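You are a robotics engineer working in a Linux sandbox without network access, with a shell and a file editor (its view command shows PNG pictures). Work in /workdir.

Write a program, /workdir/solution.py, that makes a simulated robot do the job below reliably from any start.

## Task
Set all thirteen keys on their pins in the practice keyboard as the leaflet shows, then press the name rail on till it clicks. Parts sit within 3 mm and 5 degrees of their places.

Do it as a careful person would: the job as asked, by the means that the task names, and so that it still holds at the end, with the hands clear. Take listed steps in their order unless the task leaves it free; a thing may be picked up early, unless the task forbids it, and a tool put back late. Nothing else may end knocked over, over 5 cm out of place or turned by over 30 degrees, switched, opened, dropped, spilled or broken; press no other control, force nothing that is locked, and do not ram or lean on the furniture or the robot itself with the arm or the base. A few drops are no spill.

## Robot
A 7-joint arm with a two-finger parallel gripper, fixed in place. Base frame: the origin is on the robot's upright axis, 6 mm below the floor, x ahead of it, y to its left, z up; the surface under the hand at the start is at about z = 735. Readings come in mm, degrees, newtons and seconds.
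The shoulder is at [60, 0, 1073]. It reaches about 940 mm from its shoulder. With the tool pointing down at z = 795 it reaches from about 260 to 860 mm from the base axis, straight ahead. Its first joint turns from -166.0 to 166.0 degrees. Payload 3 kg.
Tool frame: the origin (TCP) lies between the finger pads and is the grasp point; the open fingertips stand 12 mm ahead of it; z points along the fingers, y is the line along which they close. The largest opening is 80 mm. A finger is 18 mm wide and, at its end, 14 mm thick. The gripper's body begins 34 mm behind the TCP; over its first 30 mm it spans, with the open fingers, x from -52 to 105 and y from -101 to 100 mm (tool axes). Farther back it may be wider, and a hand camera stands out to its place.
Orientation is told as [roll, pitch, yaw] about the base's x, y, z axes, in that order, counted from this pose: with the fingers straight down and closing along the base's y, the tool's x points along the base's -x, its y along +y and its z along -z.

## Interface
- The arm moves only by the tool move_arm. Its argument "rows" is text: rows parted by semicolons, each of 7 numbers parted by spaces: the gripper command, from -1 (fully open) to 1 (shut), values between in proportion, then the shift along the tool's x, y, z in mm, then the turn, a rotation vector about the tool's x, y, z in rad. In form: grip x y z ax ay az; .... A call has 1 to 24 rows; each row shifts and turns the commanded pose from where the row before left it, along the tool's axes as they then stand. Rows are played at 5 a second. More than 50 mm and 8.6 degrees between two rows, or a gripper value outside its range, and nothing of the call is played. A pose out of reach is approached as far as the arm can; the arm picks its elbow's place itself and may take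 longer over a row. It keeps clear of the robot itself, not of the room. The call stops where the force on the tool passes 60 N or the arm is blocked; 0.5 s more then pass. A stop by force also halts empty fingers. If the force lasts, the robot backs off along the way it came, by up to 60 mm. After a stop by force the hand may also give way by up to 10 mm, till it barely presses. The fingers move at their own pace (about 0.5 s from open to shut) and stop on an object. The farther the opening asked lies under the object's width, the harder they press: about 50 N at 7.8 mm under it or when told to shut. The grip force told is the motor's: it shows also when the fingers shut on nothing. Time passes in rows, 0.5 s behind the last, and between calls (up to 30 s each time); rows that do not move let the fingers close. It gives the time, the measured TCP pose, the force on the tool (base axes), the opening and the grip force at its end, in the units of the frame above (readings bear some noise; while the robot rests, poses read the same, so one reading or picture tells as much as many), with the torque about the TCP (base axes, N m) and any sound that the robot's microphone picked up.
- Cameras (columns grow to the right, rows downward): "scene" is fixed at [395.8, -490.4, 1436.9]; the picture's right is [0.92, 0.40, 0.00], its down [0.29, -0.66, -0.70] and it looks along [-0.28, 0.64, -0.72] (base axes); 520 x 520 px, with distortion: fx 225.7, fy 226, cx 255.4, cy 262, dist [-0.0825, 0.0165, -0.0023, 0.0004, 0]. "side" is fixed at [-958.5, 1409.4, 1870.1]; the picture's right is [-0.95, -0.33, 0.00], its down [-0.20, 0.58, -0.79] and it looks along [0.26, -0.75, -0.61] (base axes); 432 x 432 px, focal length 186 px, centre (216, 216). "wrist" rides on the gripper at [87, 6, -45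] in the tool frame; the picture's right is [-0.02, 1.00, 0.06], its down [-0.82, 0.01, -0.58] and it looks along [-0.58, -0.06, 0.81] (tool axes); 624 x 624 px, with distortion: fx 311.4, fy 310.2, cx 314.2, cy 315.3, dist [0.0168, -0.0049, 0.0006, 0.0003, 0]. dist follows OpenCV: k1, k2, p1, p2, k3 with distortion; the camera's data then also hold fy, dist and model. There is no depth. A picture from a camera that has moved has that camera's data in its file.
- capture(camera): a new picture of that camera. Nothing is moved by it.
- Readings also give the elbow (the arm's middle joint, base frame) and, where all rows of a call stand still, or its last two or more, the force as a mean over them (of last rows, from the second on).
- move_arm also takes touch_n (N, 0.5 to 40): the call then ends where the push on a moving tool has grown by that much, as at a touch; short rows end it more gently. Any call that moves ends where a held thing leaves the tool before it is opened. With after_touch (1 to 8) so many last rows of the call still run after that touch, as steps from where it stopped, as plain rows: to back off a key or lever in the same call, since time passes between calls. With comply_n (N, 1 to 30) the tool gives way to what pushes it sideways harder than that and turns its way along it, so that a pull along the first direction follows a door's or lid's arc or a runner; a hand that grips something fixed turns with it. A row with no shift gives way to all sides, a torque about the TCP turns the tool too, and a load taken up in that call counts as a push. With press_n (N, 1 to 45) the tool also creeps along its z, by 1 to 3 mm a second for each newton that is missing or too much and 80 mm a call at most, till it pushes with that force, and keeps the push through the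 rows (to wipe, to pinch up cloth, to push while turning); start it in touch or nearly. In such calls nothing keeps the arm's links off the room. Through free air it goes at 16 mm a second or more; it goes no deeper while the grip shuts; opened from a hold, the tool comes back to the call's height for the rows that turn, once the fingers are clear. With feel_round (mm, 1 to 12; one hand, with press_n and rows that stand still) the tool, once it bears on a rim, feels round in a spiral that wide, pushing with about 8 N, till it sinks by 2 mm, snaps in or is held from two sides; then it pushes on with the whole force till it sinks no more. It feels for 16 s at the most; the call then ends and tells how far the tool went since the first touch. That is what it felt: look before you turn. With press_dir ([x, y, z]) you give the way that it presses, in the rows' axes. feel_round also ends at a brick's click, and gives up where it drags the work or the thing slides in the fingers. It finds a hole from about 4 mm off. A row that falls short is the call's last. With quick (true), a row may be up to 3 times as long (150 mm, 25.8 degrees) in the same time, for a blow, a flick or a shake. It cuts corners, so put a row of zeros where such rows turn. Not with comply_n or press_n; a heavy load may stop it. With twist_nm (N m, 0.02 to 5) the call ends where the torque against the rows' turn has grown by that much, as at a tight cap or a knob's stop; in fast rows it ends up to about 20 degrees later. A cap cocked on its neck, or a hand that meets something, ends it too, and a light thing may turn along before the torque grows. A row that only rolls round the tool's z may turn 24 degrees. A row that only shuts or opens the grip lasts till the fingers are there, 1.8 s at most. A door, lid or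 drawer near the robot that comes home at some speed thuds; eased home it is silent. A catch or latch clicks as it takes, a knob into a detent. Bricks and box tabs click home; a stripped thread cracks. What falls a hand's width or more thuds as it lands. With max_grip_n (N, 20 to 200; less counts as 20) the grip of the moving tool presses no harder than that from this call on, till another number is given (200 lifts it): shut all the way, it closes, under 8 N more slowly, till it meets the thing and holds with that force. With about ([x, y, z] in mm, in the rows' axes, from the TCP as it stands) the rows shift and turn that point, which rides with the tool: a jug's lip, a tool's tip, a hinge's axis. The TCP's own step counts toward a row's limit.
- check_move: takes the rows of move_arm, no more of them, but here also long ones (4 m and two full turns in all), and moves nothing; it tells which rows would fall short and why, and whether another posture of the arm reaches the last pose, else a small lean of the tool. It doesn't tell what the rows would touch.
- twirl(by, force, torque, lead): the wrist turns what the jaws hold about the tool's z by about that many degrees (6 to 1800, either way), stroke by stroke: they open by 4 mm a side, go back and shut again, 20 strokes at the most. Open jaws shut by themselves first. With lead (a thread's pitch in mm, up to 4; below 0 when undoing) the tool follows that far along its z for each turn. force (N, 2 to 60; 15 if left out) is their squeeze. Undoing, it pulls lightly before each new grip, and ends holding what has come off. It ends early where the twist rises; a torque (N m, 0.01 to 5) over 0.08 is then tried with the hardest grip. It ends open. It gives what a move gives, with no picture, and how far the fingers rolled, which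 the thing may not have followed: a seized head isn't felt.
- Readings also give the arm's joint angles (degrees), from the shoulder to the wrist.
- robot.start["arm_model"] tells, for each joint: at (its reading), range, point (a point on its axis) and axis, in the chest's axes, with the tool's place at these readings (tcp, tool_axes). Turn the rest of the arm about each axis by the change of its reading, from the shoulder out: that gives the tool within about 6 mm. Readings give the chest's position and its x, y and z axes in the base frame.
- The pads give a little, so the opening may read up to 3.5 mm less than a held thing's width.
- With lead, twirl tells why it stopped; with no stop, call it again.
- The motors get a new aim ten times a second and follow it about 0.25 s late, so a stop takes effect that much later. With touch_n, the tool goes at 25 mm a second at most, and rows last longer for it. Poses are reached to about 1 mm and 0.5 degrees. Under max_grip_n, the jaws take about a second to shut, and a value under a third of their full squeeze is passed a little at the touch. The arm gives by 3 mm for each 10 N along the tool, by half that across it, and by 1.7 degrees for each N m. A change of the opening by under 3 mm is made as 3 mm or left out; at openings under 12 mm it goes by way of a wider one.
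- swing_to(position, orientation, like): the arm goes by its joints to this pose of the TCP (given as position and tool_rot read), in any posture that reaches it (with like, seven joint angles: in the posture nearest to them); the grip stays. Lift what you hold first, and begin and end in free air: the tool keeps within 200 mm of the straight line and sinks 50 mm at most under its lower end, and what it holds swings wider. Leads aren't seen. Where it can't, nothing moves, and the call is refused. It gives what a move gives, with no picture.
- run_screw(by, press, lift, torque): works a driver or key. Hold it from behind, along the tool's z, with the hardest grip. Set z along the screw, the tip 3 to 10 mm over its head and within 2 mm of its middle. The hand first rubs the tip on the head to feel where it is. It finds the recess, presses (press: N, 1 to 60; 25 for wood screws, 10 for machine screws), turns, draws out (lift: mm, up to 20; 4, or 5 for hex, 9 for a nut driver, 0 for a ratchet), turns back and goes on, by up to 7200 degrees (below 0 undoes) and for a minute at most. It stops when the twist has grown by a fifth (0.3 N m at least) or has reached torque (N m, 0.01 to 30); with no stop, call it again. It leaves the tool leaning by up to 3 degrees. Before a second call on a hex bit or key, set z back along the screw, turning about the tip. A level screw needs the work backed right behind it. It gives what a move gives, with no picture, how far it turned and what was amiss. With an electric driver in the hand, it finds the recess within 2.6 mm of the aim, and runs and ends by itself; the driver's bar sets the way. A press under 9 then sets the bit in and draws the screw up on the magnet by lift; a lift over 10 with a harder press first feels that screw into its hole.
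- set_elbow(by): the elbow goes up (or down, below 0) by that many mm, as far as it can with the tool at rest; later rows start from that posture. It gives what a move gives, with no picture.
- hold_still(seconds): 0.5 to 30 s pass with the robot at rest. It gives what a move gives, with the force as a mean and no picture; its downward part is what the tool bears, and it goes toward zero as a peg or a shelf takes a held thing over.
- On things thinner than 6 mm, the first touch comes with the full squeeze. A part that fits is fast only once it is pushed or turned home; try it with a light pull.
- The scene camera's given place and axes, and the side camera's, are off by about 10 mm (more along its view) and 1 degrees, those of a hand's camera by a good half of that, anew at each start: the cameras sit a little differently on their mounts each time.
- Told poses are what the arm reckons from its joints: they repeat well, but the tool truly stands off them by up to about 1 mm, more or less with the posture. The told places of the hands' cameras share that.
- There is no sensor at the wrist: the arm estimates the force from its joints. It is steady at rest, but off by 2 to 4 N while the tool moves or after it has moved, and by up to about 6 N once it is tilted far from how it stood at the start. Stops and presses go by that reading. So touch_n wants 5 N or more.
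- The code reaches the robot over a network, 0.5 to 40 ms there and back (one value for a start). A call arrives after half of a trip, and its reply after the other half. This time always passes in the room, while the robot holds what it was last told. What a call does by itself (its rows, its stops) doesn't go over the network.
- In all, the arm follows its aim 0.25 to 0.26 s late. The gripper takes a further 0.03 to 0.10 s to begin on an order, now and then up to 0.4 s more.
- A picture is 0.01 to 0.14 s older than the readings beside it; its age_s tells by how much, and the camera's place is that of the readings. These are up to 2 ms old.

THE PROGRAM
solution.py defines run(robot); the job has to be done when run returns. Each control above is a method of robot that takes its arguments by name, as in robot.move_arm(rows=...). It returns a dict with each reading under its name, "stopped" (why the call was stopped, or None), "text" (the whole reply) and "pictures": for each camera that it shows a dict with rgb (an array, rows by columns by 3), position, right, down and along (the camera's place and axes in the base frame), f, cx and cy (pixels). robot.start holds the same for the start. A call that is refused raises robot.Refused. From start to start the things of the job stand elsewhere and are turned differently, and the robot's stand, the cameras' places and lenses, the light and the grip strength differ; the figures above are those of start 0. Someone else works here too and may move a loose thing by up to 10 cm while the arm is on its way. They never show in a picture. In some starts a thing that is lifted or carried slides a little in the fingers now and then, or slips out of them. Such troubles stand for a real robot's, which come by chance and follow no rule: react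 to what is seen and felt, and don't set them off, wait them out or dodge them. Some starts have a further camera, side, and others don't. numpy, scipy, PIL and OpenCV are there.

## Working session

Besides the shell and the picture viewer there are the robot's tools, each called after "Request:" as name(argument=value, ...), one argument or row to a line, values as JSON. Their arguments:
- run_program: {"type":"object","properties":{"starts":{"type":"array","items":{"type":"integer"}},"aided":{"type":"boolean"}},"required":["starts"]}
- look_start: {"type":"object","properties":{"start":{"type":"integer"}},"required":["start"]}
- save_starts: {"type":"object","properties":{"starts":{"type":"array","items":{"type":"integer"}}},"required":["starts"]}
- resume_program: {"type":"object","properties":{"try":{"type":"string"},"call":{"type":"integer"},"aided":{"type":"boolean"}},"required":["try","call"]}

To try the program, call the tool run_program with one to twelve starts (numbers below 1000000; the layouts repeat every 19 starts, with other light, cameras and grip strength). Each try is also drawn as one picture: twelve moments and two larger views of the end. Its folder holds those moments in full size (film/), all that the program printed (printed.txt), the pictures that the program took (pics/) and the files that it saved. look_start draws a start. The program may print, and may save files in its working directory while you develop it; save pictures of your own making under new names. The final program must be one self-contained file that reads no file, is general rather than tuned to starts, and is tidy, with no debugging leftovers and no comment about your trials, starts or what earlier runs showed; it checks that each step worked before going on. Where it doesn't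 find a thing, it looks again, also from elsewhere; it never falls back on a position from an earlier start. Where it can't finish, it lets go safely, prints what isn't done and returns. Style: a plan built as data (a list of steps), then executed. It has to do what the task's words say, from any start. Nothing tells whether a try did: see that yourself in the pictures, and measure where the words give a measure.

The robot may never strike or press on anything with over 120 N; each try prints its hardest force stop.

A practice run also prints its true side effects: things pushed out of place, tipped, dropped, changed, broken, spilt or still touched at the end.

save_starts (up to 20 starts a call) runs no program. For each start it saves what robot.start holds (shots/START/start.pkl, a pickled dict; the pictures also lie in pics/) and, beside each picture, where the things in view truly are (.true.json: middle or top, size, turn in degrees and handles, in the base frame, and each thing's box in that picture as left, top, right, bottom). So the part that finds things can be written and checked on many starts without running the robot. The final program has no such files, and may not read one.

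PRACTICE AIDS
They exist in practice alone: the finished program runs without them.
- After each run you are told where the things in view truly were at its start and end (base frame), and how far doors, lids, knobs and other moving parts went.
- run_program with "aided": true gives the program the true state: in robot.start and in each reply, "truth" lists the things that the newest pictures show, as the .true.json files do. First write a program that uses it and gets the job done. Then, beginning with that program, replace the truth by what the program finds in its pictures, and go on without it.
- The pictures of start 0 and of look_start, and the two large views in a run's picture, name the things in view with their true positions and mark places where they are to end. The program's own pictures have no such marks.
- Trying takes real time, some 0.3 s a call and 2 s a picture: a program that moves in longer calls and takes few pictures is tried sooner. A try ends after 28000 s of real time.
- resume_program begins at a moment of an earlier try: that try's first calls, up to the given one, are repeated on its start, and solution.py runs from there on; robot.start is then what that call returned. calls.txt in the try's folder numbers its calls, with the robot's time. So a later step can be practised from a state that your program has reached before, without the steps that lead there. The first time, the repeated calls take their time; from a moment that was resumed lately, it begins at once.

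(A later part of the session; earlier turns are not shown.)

View /workdir/v1.png

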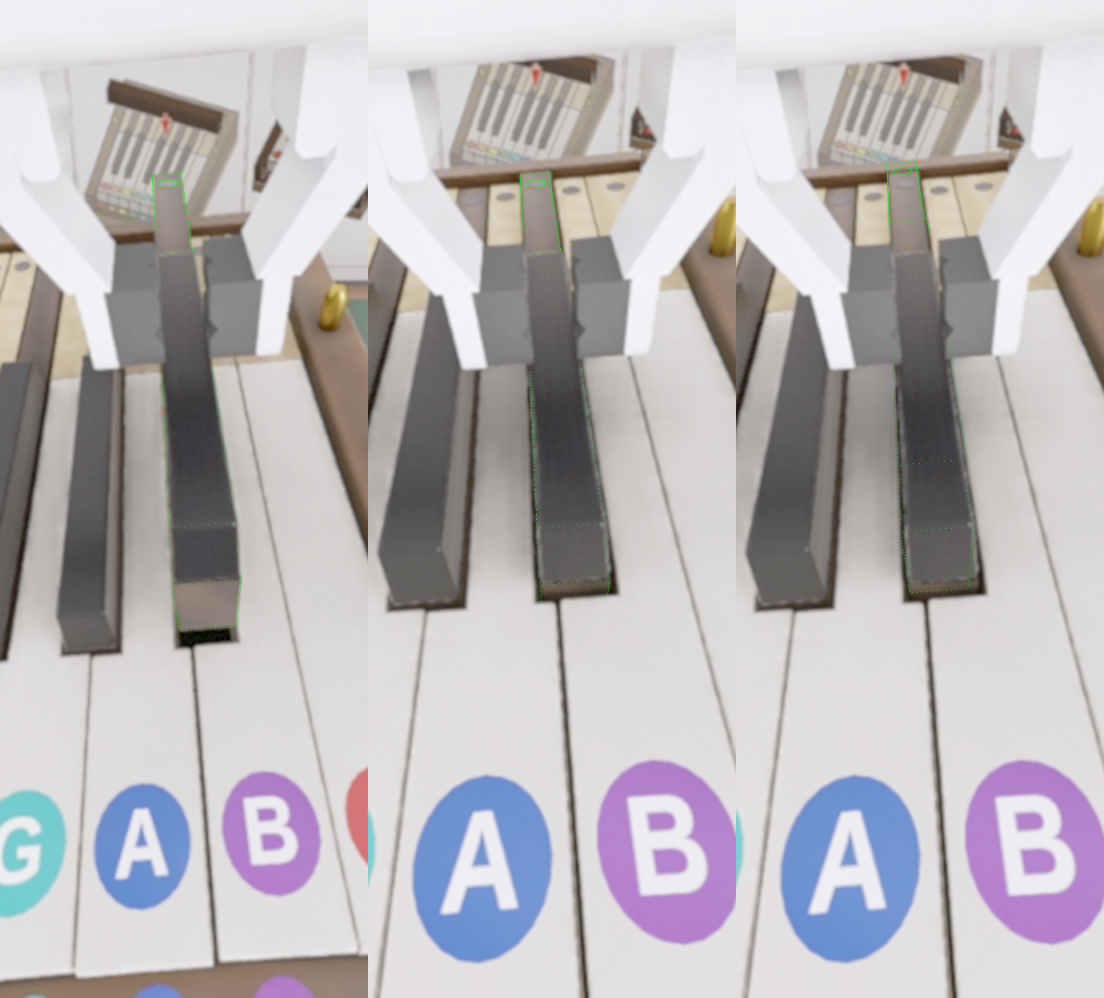

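```bash
cd /workdir && wc -l src/*.py && cat src/k_job.py
```

```text
  185 src/a_geo.py
   80 src/b_kit.py
   90 src/c_view.py
  103 src/d_fit.py
  282 src/e_find.py
  191 src/g_arm.py
   89 src/h_eye.py
  139 src/i_scene.py
  219 src/j_plan.py
  360 src/k_job.py
 1738 total


# ---------------------------------------------------------------- the job

HOVER = 30.0  # above its seat, a part clears the keyboard at this height
PIN_HEIGHT = 17.5  # and the pins at this one
NUDGES = [(0, 0), (0, 0), (0.6, 0), (-0.6, 0), (0, 0.9), (0, -0.9)]
SEATED = (2, 2.8, 2.5, 2, 4, 1.5)  # limits for a part's misfit
ON_ITS_PINS = (2.6, 2.8, 10, 3.5, 4, 1.5)
ATTEMPTS = 16


class Job:
    """The steps of the plan, and the handling that they share."""

    def __init__(self, robot):
        self.arm = Arm(robot)
        self.eye = Eye(self.arm)
        self.bench = self.planner = None
        self.move = self.held = None  # the move under way, and its part in the tool's frame
        self.trouble_at = None

    # ---- handling

    def travel(self, tool):
        self.arm.travel(tool, self.planner.travel_height(tool, self.held), 35 if self.held else 45)
        return self.eye.shoot()

    def holds(self):
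        return -4.5 < self.arm.opening - self.move.grip.width < 2

    def turned(self):
        """How far the held part has turned between the pads."""
        return abs(twist_of(self.held.T @ self.move.grip.T)[4])

    def approach(self, move):
        """Comes down over the part, looking on the way. Gives the tool's pose on it, or None if it lies otherwise."""
        arm, part, name = self.arm, move.part, move.part.name
        on_part, self.trouble_at = inverse(part.T) @ move.tool, part.place
        arm.asked = 80
        view = self.travel(arm.eased(raised(move.tool, 95)))
        if not self.bench.track(part, [view]):
            raise Setback(f"{name} is no longer where it was")
        if name in NATURALS and part.T[2, 2] > 0.8:
            self.bench.identify([part], [view])
        if part.name != name or np.linalg.norm((part.T @ on_part - move.tool)[:3, 3]) > 3:
            return None
        arm.set_opening(move.opening)
        arm.slide(backed_off(part.T @ on_part, 45 if stands(part) else move.grip.depth + 16))
        in_sight = self.planner.hidden(part, arm.aim, self.bench.others(part)) < 0.4
        if in_sight and not self.bench.track(part, [self.eye.shoot()]):
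            raise Setback(f"{name} is no longer where it was")
        return part.T @ on_part

    def pick(self, move):
        """Lifts the part. Gives False where it does not lie as planned for."""
        arm, part, tool = self.arm, move.part, self.approach(move)
        if tool is None:
            return False
        if not arm.feel(tool, pace=5, touch=7):
            raise Setback(f"the hand met something beside {part.name}")
        arm.set_opening(0)
        self.move = move
        if not self.holds():
            raise Setback(f"the fingers did not close on {part.name}")
        self.bench.loose.remove(part)
        self.held = part.at(inverse(move.grip.T))
        arm.slide(backed_off(arm.aim, 30), pace=10, rest=0)
        return True

    def drag(self, move):
        """Draws the part over the board under the shut fingertips."""
        arm, part, way = self.arm, move.part, pose(place=move.goal[:3, 3] - move.part.place)
        tool = self.approach(move._replace(opening=0))
        if tool is not None:
            arm.feel(raised(tool, -8), pace=2)
            arm.play([arm.aim] * 5 + arm.straight(arm.aim, way @ arm.aim, 10), press_n=8)
            arm.ease_off()
            part.T, arm.asked = way @ part.T, 80
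            self.bench.search_round(part.place)

    def glance_at_held(self, view):
        """Finds how the part sits in the fingers now. Gives False where the view does not tell."""
        if not self.holds():
            raise Setback(f"{self.held.name} has slipped out")
        held, sureness = find_in_fingers(self.held, view, self.bench.keyboard)
        if sureness > SURE:
            self.held = held
        return sureness > SURE

    def measure_held(self, view):
        """The held part as the view shows it, in the base frame."""
        if not self.glance_at_held(view):
            raise Setback(f"{self.held.name} is not to be made out in the fingers")
        return self.held.at(view.tool @ self.held.T)

    def tool_for(self, T):
        """The tool's pose that has the held part at this pose."""
        return T @ inverse(self.held.T)

    def let_go(self):
        """Opens the fingers and rises. The part then counts as loose where it was let go."""
        part = self.move.part
        part.T = self.arm.pose @ self.held.T
        self.bench.loose.append(part)
        self.held, self.trouble_at = None, part.place
        self.arm.set_opening(self.move.grip.width + 8)
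        self.arm.slide(backed_off(self.arm.aim, 45), pace=15, rest=0)

    def put_down(self, goal):
        """Sets the held part down. One that has turned too far for the arm rights itself as it lands."""
        arm, floor = self.arm, self.held.at(goal).corners[:, 2].min()
        balanced = stands(self.held.at(goal)) and self.held.name != "rail"  # finer than a picture can tell

        def landing():
            tool = self.tool_for(goal)
            if not balanced and self.planner.allows(tool, self.move.grip, self.bench.others()):
                return tool
            if stands(self.held.at(goal)) and self.turned() > 1.5:
                raise Setback(f"{self.held.name} has turned in the fingers")
            return goal @ self.move.grip.T

        def above(gap):
            tool = landing()
            return raised(tool, floor + gap - self.held.at(tool @ self.held.T).corners[:, 2].min())

        self.glance_at_held(self.travel(above(60)))
        arm.slide(above(12), pace=20)
        self.glance_at_held(self.eye.shoot())
        arm.feel(above(8), raised(landing(), -1), pace=2)
        self.let_go()

    def sight_seat(self, view):
        """Measures the held part and the frame in one picture."""
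        if not self.bench.track_frame(view, [self.measure_held(view)]):
            self.bench.find_frame_again()
            return False
        return True

    def insert(self, place):
        """Lowers the held part onto its pins or pegs and lets go."""
        bench, arm = self.bench, self.arm
        release = inverse(bench.seat(place)) @ self.move.goal
        way_round = shift(z=-release[2, 3]) @ release
        arm.clicked = False
        aside = 0.25 if place == "high C" else 0.9 if place in NATURALS else 0.0

        def tool_at(height, x=0.0, y=0.0):
            return self.tool_for(bench.seat(place) @ shift(x, y, height) @ way_round)

        if not any(self.sight_seat(self.travel(tool_at(75))) for _ in range(3)):
            raise Setback("the key frame is not to be made out")
        for x, y in NUDGES:
            arm.slide(tool_at(HOVER, x + aside, y), pace=20, rest=2)
            if not self.sight_seat(self.eye.shoot()):
                raise Setback("the key frame has moved")
            if self.turned() > 10:
                raise Setback(f"{place} has turned in the fingers")
            tips = apply(inverse(self.held.T), lattice([-9, 9], [0], [FINGERTIP]))
            planned = apply(self.move.grip.T, lattice([-9, 9], [0], [FINGERTIP]))
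            height = release[2, 3] + (place != "rail") * (planned[:, 2].min() - tips[:, 2].min())
            arm.feel(tool_at(HOVER - 3, x + aside, y), tool_at(PIN_HEIGHT + 2, x + aside, y),
                     tool_at(PIN_HEIGHT, x, y), tool_at(height, x, y), pace=3, touch=10)
            view = self.eye.shoot()
            part = self.measure_held(view)
            bench.track_frame(view, [part])
            miss = twist_of(inverse(bench.seat(place) @ way_round) @ part.T)
            if miss[2] < max(height + 2, 8) and abs(miss[3]) < 1.5:
                return self.let_go()
            arm.slide(raised(arm.aim, HOVER), pace=10)
        raise Setback(f"{place} does not go onto its pins")

    def press(self, part, y, forces):
        """Presses with the shut fingers on a part in the frame, this far along it, harder till it clicks."""
        arm = self.arm
        spot = apply(part.T, [part.shape.discs[-1][1][0] if part.shape.discs else 0, y, part.shape.most[2]])
        tools = [pose(place=spot + FINGERTIP * UP) @ turn(z=heading(part.T[:, 0]) + flip) @ POINTING_DOWN
                 for flip in (0, 180)]
        tool = min(tools, key=lambda tool: abs(arm.to_polar(tool)[3] - 30))
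        arm.asked = 0
        arm.travel(raised(tool, 10), self.planner.travel_height(tool))
        arm.feel(raised(tool, -10), pace=2)
        for force in forces:
            arm.play([], rest=10, press_n=force)
            if arm.clicked:
                break
        arm.ease_off()

    def keyboard_views(self, x):
        """Two pictures of the keyboard from either side of this x, with the frame fitted anew."""
        bench, views = self.bench, []
        self.arm.asked = 80
        riders = [(part, inverse(bench.frame.T) @ part.T) for part in bench.loose if bench.in_frame(part)]
        for aside in (-55, 55, -55, 55, -55, 55):
            tool = bench.frame.T @ shift(x + 0.6 * aside, -25, 155) @ turn(z=90 + aside / 4) @ POINTING_DOWN
            views.append(self.travel(self.arm.eased(tool)))
            if not bench.track_frame(views[-1], bench.loose):
                bench.find_frame_again()
                views = []
            for part, T in riders:
                part.T = bench.frame.T @ T
            if len(views) == 2:
                return views
        raise Setback("the key frame is not to be made out")

    def misfit(self, place, part, views):
        """Fits a part in the frame anew. Gives its pose against its seat as a twist, or None."""
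        bench = self.bench
        seat = bench.seat(place) @ turn(z=180 * (place == "rail" and part.T[:3, 0] @ bench.seat(place)[:3, 0] < 0))
        guesses = [part.at(seat @ shift(z=z) @ turn(x=tilt))
                   for z, tilt in ((0, 0), (4, 0), (4, 2), (4, -2), (7, 0), (10, 4), (10, -4), (15, 0))]
        found, sureness = best_fit(guesses + [part], views, bench.others(part),
                                   (2, 1.5, 1, 0.7), (1, 2, 3, 2, 0.4, 0.5), favour=1.2)
        if sureness < SURE:
            return None
        part.T = found.T
        return twist_of(inverse(seat) @ found.T)

    def accept(self, place, part, views):
        """Counts a loose part as fitted if the views show it on its seat. Gives its misfit."""
        miss = self.misfit(place, part, views)
        if miss is not None and (np.abs(miss) < (ON_ITS_PINS if place == "rail" else SEATED)).all():
            self.bench.loose.remove(part)
            self.bench.fitted[place], part.T = part, seat_of(place, self.bench.scale)
        return miss

    def settle(self, place, part):
        """Checks that a part that was let go sits on its seat, and helps it down if it hangs."""
        x = seat_of(place, self.bench.scale)[0, 3]
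        miss = self.accept(place, part, self.keyboard_views(x))
        if place not in self.bench.fitted and miss is not None and (np.abs(miss) < ON_ITS_PINS).all():
            self.press(part, -5, [10])
            self.accept(place, part, self.keyboard_views(x))
        return place in self.bench.fitted

    def recheck(self, place, views):
        """Looks whether a fitted part still sits on its seat. Gives its misfit."""
        part = self.bench.fitted.pop(place)
        part.T = self.bench.seat(place)
        self.bench.loose.append(part)
        return self.accept(place, part, views)

    def recover(self, afresh):
        """After a setback: puts back what is held, backs off and looks how things lie, there or all afresh."""
        arm, bench = self.arm, self.bench
        if self.held and self.holds():
            self.put_down(self.move.goal if stands(self.move.part) else self.move.part.T)
        else:
            if self.held:
                self.held, self.trouble_at = None, arm.pose[:3, 3]
            arm.set_opening(arm.opening + 6)
            arm.slide(arm.eased(raised(arm.aim, 60)), pace=15)
        if afresh:
            bench.loose = list(filter(stands, bench.loose))
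        if self.trouble_at is not None:
            bench.search_round(self.trouble_at)
        self.survey()

    def advance(self, place):
        """Does the next move that brings a part nearer to this place."""
        bench, name = self.bench, "sharp" if place in SHARPS else place
        parts = [part for part in bench.loose if part.name == name]
        if not parts:
            raise Setback(f"{name} is not to be seen")
        if any(np.linalg.norm(part.place - bench.seat(place)[:3, 3]) < 12 and self.settle(place, part)
               for part in parts):
            return
        strays = [part for part in bench.loose if bench.in_frame(part)]
        if strays:
            parts = [max(strays, key=lambda part: part.place[2])]
            place = place if len(strays) == 1 and parts[0].name == name else None
        moves = [move for part in parts
                 if place and (move := self.planner.seating(part, place, bench.others(part)))]
        if moves:
            move = min(moves, key=lambda move: move.grip.cost)
            if self.pick(move):
                self.insert(place)
                if not self.settle(place, move.part):
                    raise Setback(f"{place} has not come to rest on its seat")
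        else:
            move = self.planner.preparing(parts[0], place)
            if not move.grip.width:
                self.drag(move)
            elif self.pick(move):
                self.put_down(move.goal)

    # ---- steps

    def measure(self):
        self.bench = Bench(self.eye)
        self.planner = Planner(self.arm, self.bench)

    def survey(self):
        for points in (SURVEY, WIDER_SURVEY):
            if self.bench.missing():
                self.bench.survey(points)

    def seat(self, place):
        setbacks = 0
        for _ in range(ATTEMPTS):
            try:
                if setbacks:
                    self.recover(afresh=setbacks % 3 == 0)
                self.advance(place)
                setbacks = 0
            except Setback as setback:
                print(f"{place}: {setback}")
                setbacks += 1
            if place in self.bench.fitted:
                return
        raise Setback(f"{place} could not be seated")

    def check_keys(self):
        """Looks over all keys, and seats again any that has been disturbed."""
        for side in (-1, 1):
            views = self.keyboard_views(45 * side)
            for place in NATURALS + SHARPS:
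                if seat_of(place, 1)[0, 3] * side > 0:
                    self.recheck(place, views)
        for place in NATURALS + SHARPS:
            if place not in self.bench.fitted:
                self.bench.search_round(self.bench.frame.place)
                self.seat(place)

    def press_rail(self):
        for y in (0, -100, 100, 0, -50, 50):
            self.press(self.bench.fitted["rail"].at(self.bench.seat("rail")), y * self.bench.scale, [20, 32, 45])
            miss = self.recheck("rail", self.keyboard_views(0))
            if "rail" not in self.bench.fitted:
                self.seat("rail")
            elif self.arm.clicked and miss[2] + 2 * abs(miss[3]) < 1.4:
                return
        raise Setback("the rail has not clicked home")

    def withdraw(self):
        """Sets down what may still be held, and lifts the hand clear."""
        arm = self.arm
        if self.held and self.holds():
            try:
                self.put_down(self.move.goal if stands(self.move.part) else self.move.part.T)
            except Setback:
                arm.feel(raised(arm.aim, self.bench.level + FINGERTIP - arm.aim[2, 3]), touch=8)
                arm.set_opening(arm.opening + 8)
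        arm.play(arm.straight(arm.aim, arm.eased(raised(arm.aim, max(TABLE_GUESS + 250 - arm.aim[2, 3], 0)))))


PLAN = [("measure",), ("survey",),
        *[("seat", key) for key in NATURALS + SHARPS],
        ("check_keys",), ("seat", "rail"), ("press_rail",)]


def run(robot):
    job = Job(robot)
    for number, (action, *arguments) in enumerate(PLAN):
        try:
            getattr(job, action)(*arguments)
        except Setback as setback:
            print(f"Stopped: {setback}. Not done:", "; ".join(" ".join(step) for step in PLAN[number:]))
            break
    job.withdraw()
```

```bash
cd /workdir && cat src/e_find.py && cat dev/build.sh
```

```text
# ---------------------------------------------------------------- finding loose parts

CELL = np.array([1.5, 2.0, 2.0])
SURE = 0.42
LIGHT_PAINTS = ("ivory", "wood")
POSTURES = [turn(z=flip) @ turn(y=roll) for flip in (0, 180) for roll in (0, 90, 180, -90)]


def kind_of(name):
    return "natural" if name in NATURALS else name


def upper_roll(part):
    """The roll, from the part's top, to the long face that lies uppermost."""
    return max((0, 90, 180, -90), key=lambda roll: (part.T @ turn(y=roll))[2, 2])


def stands(part):
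    return abs(part.T[2, 1]) > 0.8


class Sighting:
    """A view without the known bodies, and the long straight edges that are left in it."""

    def __init__(self, view, known):
        self.view, size = view, view.image.shape[1::-1]
        grid = lattice(*(np.arange(1.5, count, 4) for count in size))
        clear = view.sees(view.eye + 2000 * view.rays(grid), known).reshape(-1, (size[1] + 2) // 4).T
        clear = cv2.erode(cv2.resize(clear.astype(np.uint8), size), np.ones((7, 7))) > 0
        self.matrix = np.r_[np.c_[np.diag(view.focal), view.centre], [[0, 0, 1]]]
        self.image = cv2.undistort(np.where(clear[..., None], view.image, np.float32("nan")), self.matrix, view.lens)
        logs = (105 * np.log(1 + view.image / 25)).astype(np.uint8)
        found = [cv2.createLineSegmentDetector().detect(logs[:, :, channel].copy())[0] for channel in (0, 1)]
        ends = np.concatenate([np.zeros((1, 1, 4))] + [f for f in found if f is not None]).reshape(-1, 2, 2)
        column, row = np.clip(ends.mean(1), 0, np.subtract(size, 1)).astype(int).T
        keep = (np.linalg.norm(ends[:, 0] - ends[:, 1], axis=1) > 0.11 * view.focal[0]) & clear[row, column]
        self.rays = view.rays(ends).reshape(-1, 2, 3)[keep]
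        self.normals, self.middles = unit(np.cross(self.rays[:, 0], self.rays[:, 1])), unit(self.rays.sum(1))

    def confirms(self, lines):
        """Which lines in space, each given by its two ends, lie on one of the edges."""
        ends = unit(lines - self.view.eye)
        on = (np.abs(ends @ self.normals.T) < 0.005).all(1)
        within = unit(ends.sum(1)) @ self.middles.T > (self.middles * self.rays[:, 0]).sum(1)
        return (on & within).any(1)

    def layers(self, origin, counts):
        """The colours that the picture gives to a block of cells, by z, y and x."""
        P = self.matrix @ (inverse(self.view.T) @ origin)[:3] * [*CELL, 1]
        return np.array([cv2.warpPerspective(self.image, np.c_[P[:, :2], P[:, 3] + k * P[:, 2]], tuple(counts[:2]),
                                             flags=cv2.INTER_LINEAR | cv2.WARP_INVERSE_MAP, borderValue=(np.nan,) * 3)
                         for k in range(counts[2])])


def lines_in_space(sightings, level):
    """Straight edges near the table that several views agree on, the surest first, each with an eye."""
    found = []
    for own in sightings:
        lines, sources = [np.zeros((0, 2, 3))], [np.zeros(0, int)]
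        for other in sightings:
            depths = (other.normals @ (other.view.eye - own.view.eye)) / (own.rays @ other.normals.T + 1e-9)
            heights = own.view.eye[2] + depths * own.rays[:, :, 2:] - level
            i, j = np.nonzero(((heights > -4) & (heights < 110) & (depths > 0) & (depths < 560)).all(1)
                              & (np.abs(own.normals @ other.normals.T) < 0.985))
            lines.append(own.view.eye + depths[i, :, j][..., None] * own.rays[i])
            sources.append(i)
        lines, sources = np.concatenate(lines), np.concatenate(sources)
        lengths = np.linalg.norm(lines[:, 1] - lines[:, 0], axis=1)
        slopes = np.abs(lines[:, 1, 2] - lines[:, 0, 2]) / lengths
        keep = (lengths > 40) & (lengths < 255) & (slopes < 0.5)
        lines, sources, lengths, slopes = lines[keep], sources[keep], lengths[keep], slopes[keep]
        votes = sum(other.confirms(lines) for other in sightings)
        worth = (votes + lengths / 150 - np.minimum(20 * slopes, 1)
                 - np.minimum(np.abs(lines[:, :, 2].mean(1) - level - 22) / 25, 1))
        for source in np.unique(sources[votes > 1]):
            best = np.where((sources == source) & (votes > 1), worth, -9).argmax()
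            found.append((worth[best], lines[best], own.view.eye))
    return [entry[1:] for entry in sorted(found, key=lambda entry: -entry[0])]


def evidence(sightings, origin, counts, grey):
    """For each cell of a block, how much it looks like an edge along y, an edge along x, and light."""
    total, seen = 0, 0
    for sighting in sightings:
        colours = sighting.layers(origin, counts)
        bright = colours @ np.float32([1 / 3] * 3)
        marks = []
        for axis in (2, 1):
            change = np.roll(colours, 1, axis) - np.roll(colours, -1, axis)
            contrast = (change * change) @ np.float32([1, 1, 1]) / (17 + bright) ** 2
            marks.append(contrast / (contrast + 0.06))
        marks = np.array([*marks, np.tanh(3 * np.log((bright + 1) / np.float32(grey)))])
        valid = np.isfinite(marks)
        total, seen = total + np.where(valid, marks, 0), seen + valid.astype(np.float32)
    return total / np.maximum(seen, 2)


@functools.lru_cache(None)
def stencil(shape, posture):
    """What the shape, lying so, asks of a block's evidence: rows of (mark, z, y, x), and weights."""
    body = Body("", shape, POSTURES[posture])
    places, ways, _ = shape.edges(12)
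    places, ways = apply(body.T, places), np.abs(ways @ body.T[:3, :3].T)
    upper = (body.distance(places + UP) > 0.5) & ~body.hides(1000 * UP, places + UP) & (ways[:, 2] < 0.1)
    places, crosswise = places[upper], (ways[upper, 0] > ways[upper, 1]).astype(int)
    weights = np.array([0.55, 0.45])[crosswise] / np.bincount(crosswise)[crosswise]
    faces, lightness = upper_faces(body, 40)
    cells = np.round((np.r_[places, faces] - body.corners.min(0)) / CELL).astype(int)
    return (np.c_[np.r_[crosswise, np.full(len(faces), 2)], cells[:, ::-1]],
            np.r_[weights, 0.15 * lightness / len(faces)])


def upper_faces(body, step):
    """Points along the middle of the faces that lie uppermost, with 1 for light paint, -1 for dark."""
    up = np.argmax(np.abs(body.T[2, :3]) * [1, 0, 1])
    points, lightness = [], []
    for paint, low, high in zip(body.shape.paints, body.shape.low, body.shape.high):
        for y in spaced(max(low[1], body.shape.least[1] + 28), min(high[1], body.shape.most[1] - 20), step):
            point = np.array([low[0] + high[0], 2 * y, low[2] + high[2]]) / 2
            point[up] = high[up] if body.T[2, up] > 0 else low[up]
            points.append(point)
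            lightness.append(1 if paint in LIGHT_PAINTS else -1)
    return apply(body.T, points), np.array(lightness)


def guesses_along(line, sightings, shapes, grey):
    """The ways for a part to have this line as an edge, each with a score, the likeliest first."""
    along, length = unit(line[1] - line[0]), np.linalg.norm(line[1] - line[0])
    across = unit(np.cross(along, UP))
    half = np.ceil([42, 256 - length / 2, 42] / CELL).astype(int)
    origin = pose(np.c_[across, along, np.cross(across, along)], line.mean(0)) @ shift(*-half * CELL)
    counts, play = 2 * half - [0, 0, 5], np.round([4, 10 - length / 2, 5] / CELL).astype(int)
    marks, guesses = evidence(sightings, origin, counts, grey), []
    for (name, shape), posture in itertools.product(shapes.items(), range(len(POSTURES))):
        cells, weights = stencil(shape, posture)
        size = cells[:, :0:-1].max(0)
        first = np.maximum(half - size - play, 0)
        wide, long, high = np.minimum(half + play + 1, counts - size) - first
        if long > 0 and (name != "rail" or posture < 2):
            scores = sum(np.float32(weight) * marks[mark, z:z + high, y:y + long, x:x + wide]
                         for (mark, z, y, x), weight in zip(cells + [0, *first[::-1]], weights))
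            corner = CELL * (first + np.unravel_index(scores.argmax(), scores.shape)[::-1])
            lying = Body(name, shape, POSTURES[posture])
            guesses.append((scores.max(), lying.at(origin @ shift(*corner - lying.corners.min(0)) @ lying.T)))
    return sorted(guesses, key=lambda guess: -guess[0])


def judge(body, views, others):
    """How surely, from 0 to 1, the pictures show the body, and how much of them it explains."""
    places, ways, _ = body.shape.edges(4)
    long = np.abs(ways[:, 1]) > 0.999
    places, ways = apply(body.T, places), ways @ body.T[:3, :3].T
    hits, looks = np.zeros(len(places)), np.zeros(len(places))
    for view in views:
        seen = view.sees(places, [body, *others])
        if seen.any():
            slack = np.maximum(0.5 * view.focal[0] / np.linalg.norm(places[seen] - view.eye, axis=1), 1)
            gaps, clear = view.nearest_edges(*view.edge_normals(places[seen], ways[seen]), 2 * slack)
            hits[seen] += clear * np.exp(-0.5 * (gaps / slack) ** 2)
            looks[seen] += 1
    shares = [hits[group].sum() / (looks[group].sum() + 0.1 * group.sum()) for group in (long, ~long)]
    return float(np.sqrt(np.prod(shares))), float((hits - 0.25 * looks) @ np.where(long, 1, 3))


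def best_fit(guesses, views, others, reaches, doubt, favour=1.0):
    """Fits each guess to the views. Gives the one that explains most of them, and how sure that is.

    The first guess counts favour times as much.
    """
    fits = [fit(guess, views, others, reaches, doubt, 3)[0] for guess in guesses]
    sureness, explained = np.transpose([judge(body, views, others) for body in fits])
    explained[0] *= favour
    return fits[explained.argmax()], sureness[explained.argmax()]


def twins(part, shapes):
    """All ways for a part of this kind to have its long bar where this one has it."""
    def bar(shape):
        longest = np.argmax((shape.high - shape.low)[:, 1])
        return shift(*(shape.low + shape.high)[longest] * [0.5, 0, 0.5])

    return [Body(name, shape, part.T @ bar(part.shape) @ posture @ inverse(bar(shape)))
            for name, shape in shapes.items() if kind_of(name) == kind_of(part.name) for posture in POSTURES]


def find_in_fingers(held, view, others):
    """Finds a held part, last known at this pose on the tool, that may have slid or turned since.

    Gives it with its pose on the tool now, and how sure that is.
    """
    pads = shift(z=FINGERTIP - 3)
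    doubt = (1, 4, 3, 3, 0.7, 0.5) if abs(held.T[1, 0]) > 0.5 else (3, 4, 1, 0.5, 0.7, 3)
    best = (-np.inf, held, 0.0)
    for x, z, tilt in itertools.product(range(-15, 16, 5), (0, 2.5), range(-24, 25, 4)):
        guess = held.at(view.tool @ pads @ shift(x, 0, z) @ turn(y=tilt) @ inverse(pads) @ held.T)
        part = fit(guess, [view], (), (3, 2, 1.5, 1, 0.7, 0.5, 0.4)[2 * (x == z == tilt == 0):], doubt, 3)[0]
        found = part.at(inverse(view.tool) @ part.T)
        slide = twist_of(inverse(pads) @ found.T @ inverse(held.T) @ pads)
        if found.distance(lattice([-6, 6], [0], [FINGERTIP - 1])).min() < 0 and slide[2] > -8:
            sureness, explained = judge(part, [view], others)
            worth = explained * (1 - min(0.05 * np.linalg.norm(slide[[0, 2, 4]]), 0.2))
            best = max(best, (worth, found, sureness), key=lambda entry: entry[0])
    return best[1:]


def find_parts(sightings, known, shapes, wanted, level, grey):
    """Looks for loose parts of the wanted kinds; grey lies between the light paints and the dark.

    Naturals come back under the name of a key of like outline.
    """
    views, wanted = [sighting.view for sighting in sightings], list(wanted)
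    found, tried = [], []
    for line, eye in lines_in_space(sightings, level):
        middle = line.mean(0)
        if not wanted or len(tried) > 20 + 6 * len(views):
            break
        if any(part.hides(eye, np.array([2 * middle - eye]), grown=5)[0] for part in found):
            continue
        if any(body.distance(line).max() < 3 for body in known):
            continue
        if any(np.abs(np.cross(line - old[0], unit(old[1] - old[0]))).max() < 8
               and np.linalg.norm(middle - old.mean(0)) < 60 for old in tried):
            continue
        tried.append(line)
        outlines = {name: shapes[name] for name in ("C", "D", "E", "high C", "sharp", "rail")}
        near = nearest_views(views, middle)
        guesses = guesses_along(line, [s for s in sightings if s.view in near], outlines, grey)
        guesses = [part for score, part in guesses[:9] if score > max(0.6, guesses[0][0] - 0.12)
                   and part.corners[:, 2].min() > level - BOARD_THICKNESS - 5]
        if guesses:
            part, _ = best_fit(guesses, near, known + found, (3, 2, 1.5, 1), (3, 3, 3, 2, 8, 2))
            part, sureness = best_fit(twins(part, outlines), near, known + found, (2, 1), (2,) * 6)
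            if sureness > SURE and kind_of(part.name) in wanted and not overlaps(part, known + found):
                wanted.remove(kind_of(part.name))
                found.append(part)
    return found


def overlaps(part, others):
    return any(other.distance(part.core()).min() < 0 for other in others)


def nearest_views(views, place, count=6):
    return sorted((view for view in views if view.frames(view.project(place), -60)),
                  key=lambda view: np.linalg.norm(view.eye - place))[:count]


def name_costs(key, views, others, shapes):
    """How badly each natural's outline and dot colour suit this key."""
    views = nearest_views(views, key.place)
    explained = np.array([judge(fit(Body(name, shapes[name], key.T), views, others, (2, 1), (2,) * 6)[0],
                                views, others)[1] for name in NATURALS])
    costs = 5 * (1 - explained / max(explained.max(), 1))
    _, middle, radius = key.shape.discs[0]
    ring = [middle + 0.72 * radius * turn(z=angle)[:3, 0] for angle in range(0, 360, 30)]
    points = apply(key.T, [middle + [0, 2.3 * radius, 0], *ring])
    tints = [hues(view.colours(points)) for view in views
             if view.sees(points, others).all() and unit(view.eye - points[0]) @ key.T[:3, 2] > 0.25]
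    if tints:
        tint = np.median([tint[1:] - tint[0] for tint in tints], axis=(0, 1))
        costs += np.minimum([angle_between(tint, hue) / 40 for hue in hues(DOT_COLOURS)], 2)
    return costs


def rail_uprightness(rail, views, others):
    """Above 0 where the name stands above the rail's middle and the holes are on its underside."""
    half, votes = rail.shape.most, 0.0
    for view, side in itertools.product(views, (-1, 1)):
        towards = unit(view.eye - rail.place) @ rail.T[:3, :3]
        weights = np.maximum(side * towards - 0.25, 0) * 300 / np.linalg.norm(view.eye - rail.place)
        heights = np.linspace(-0.65, 0.65, 27)
        name = apply(rail.T, half * lattice([1.01 * side], np.linspace(-0.5, 0.5, 60), heights))
        if weights[0] > 0 and view.sees(name, others).all():
            profile = np.log(view.colours(name)[:, 1] + 25).reshape(60, -1).mean(0)
            votes += weights[0] * 2 * np.mean(profile * np.sign(heights))
        spots = apply(rail.T, half * lattice([0], [-0.913, 0.913, -0.83, 0.83], [1.01 * side]))
        if weights[2] > 0 and view.sees(spots, others).all():
            logs = np.log(view.colours(spots).mean(1) + 25)
            votes -= weights[2] * side * (np.mean(logs[2:] - logs[:2]) - 0.08)
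    return votes
#!/bin/bash
# build.sh [extra files]: concatenates the sources into solution.py
cd /workdir; cat src/*.py "$@" > solution.py; python3 -c "import ast;ast.parse(open('solution.py').read())"
```

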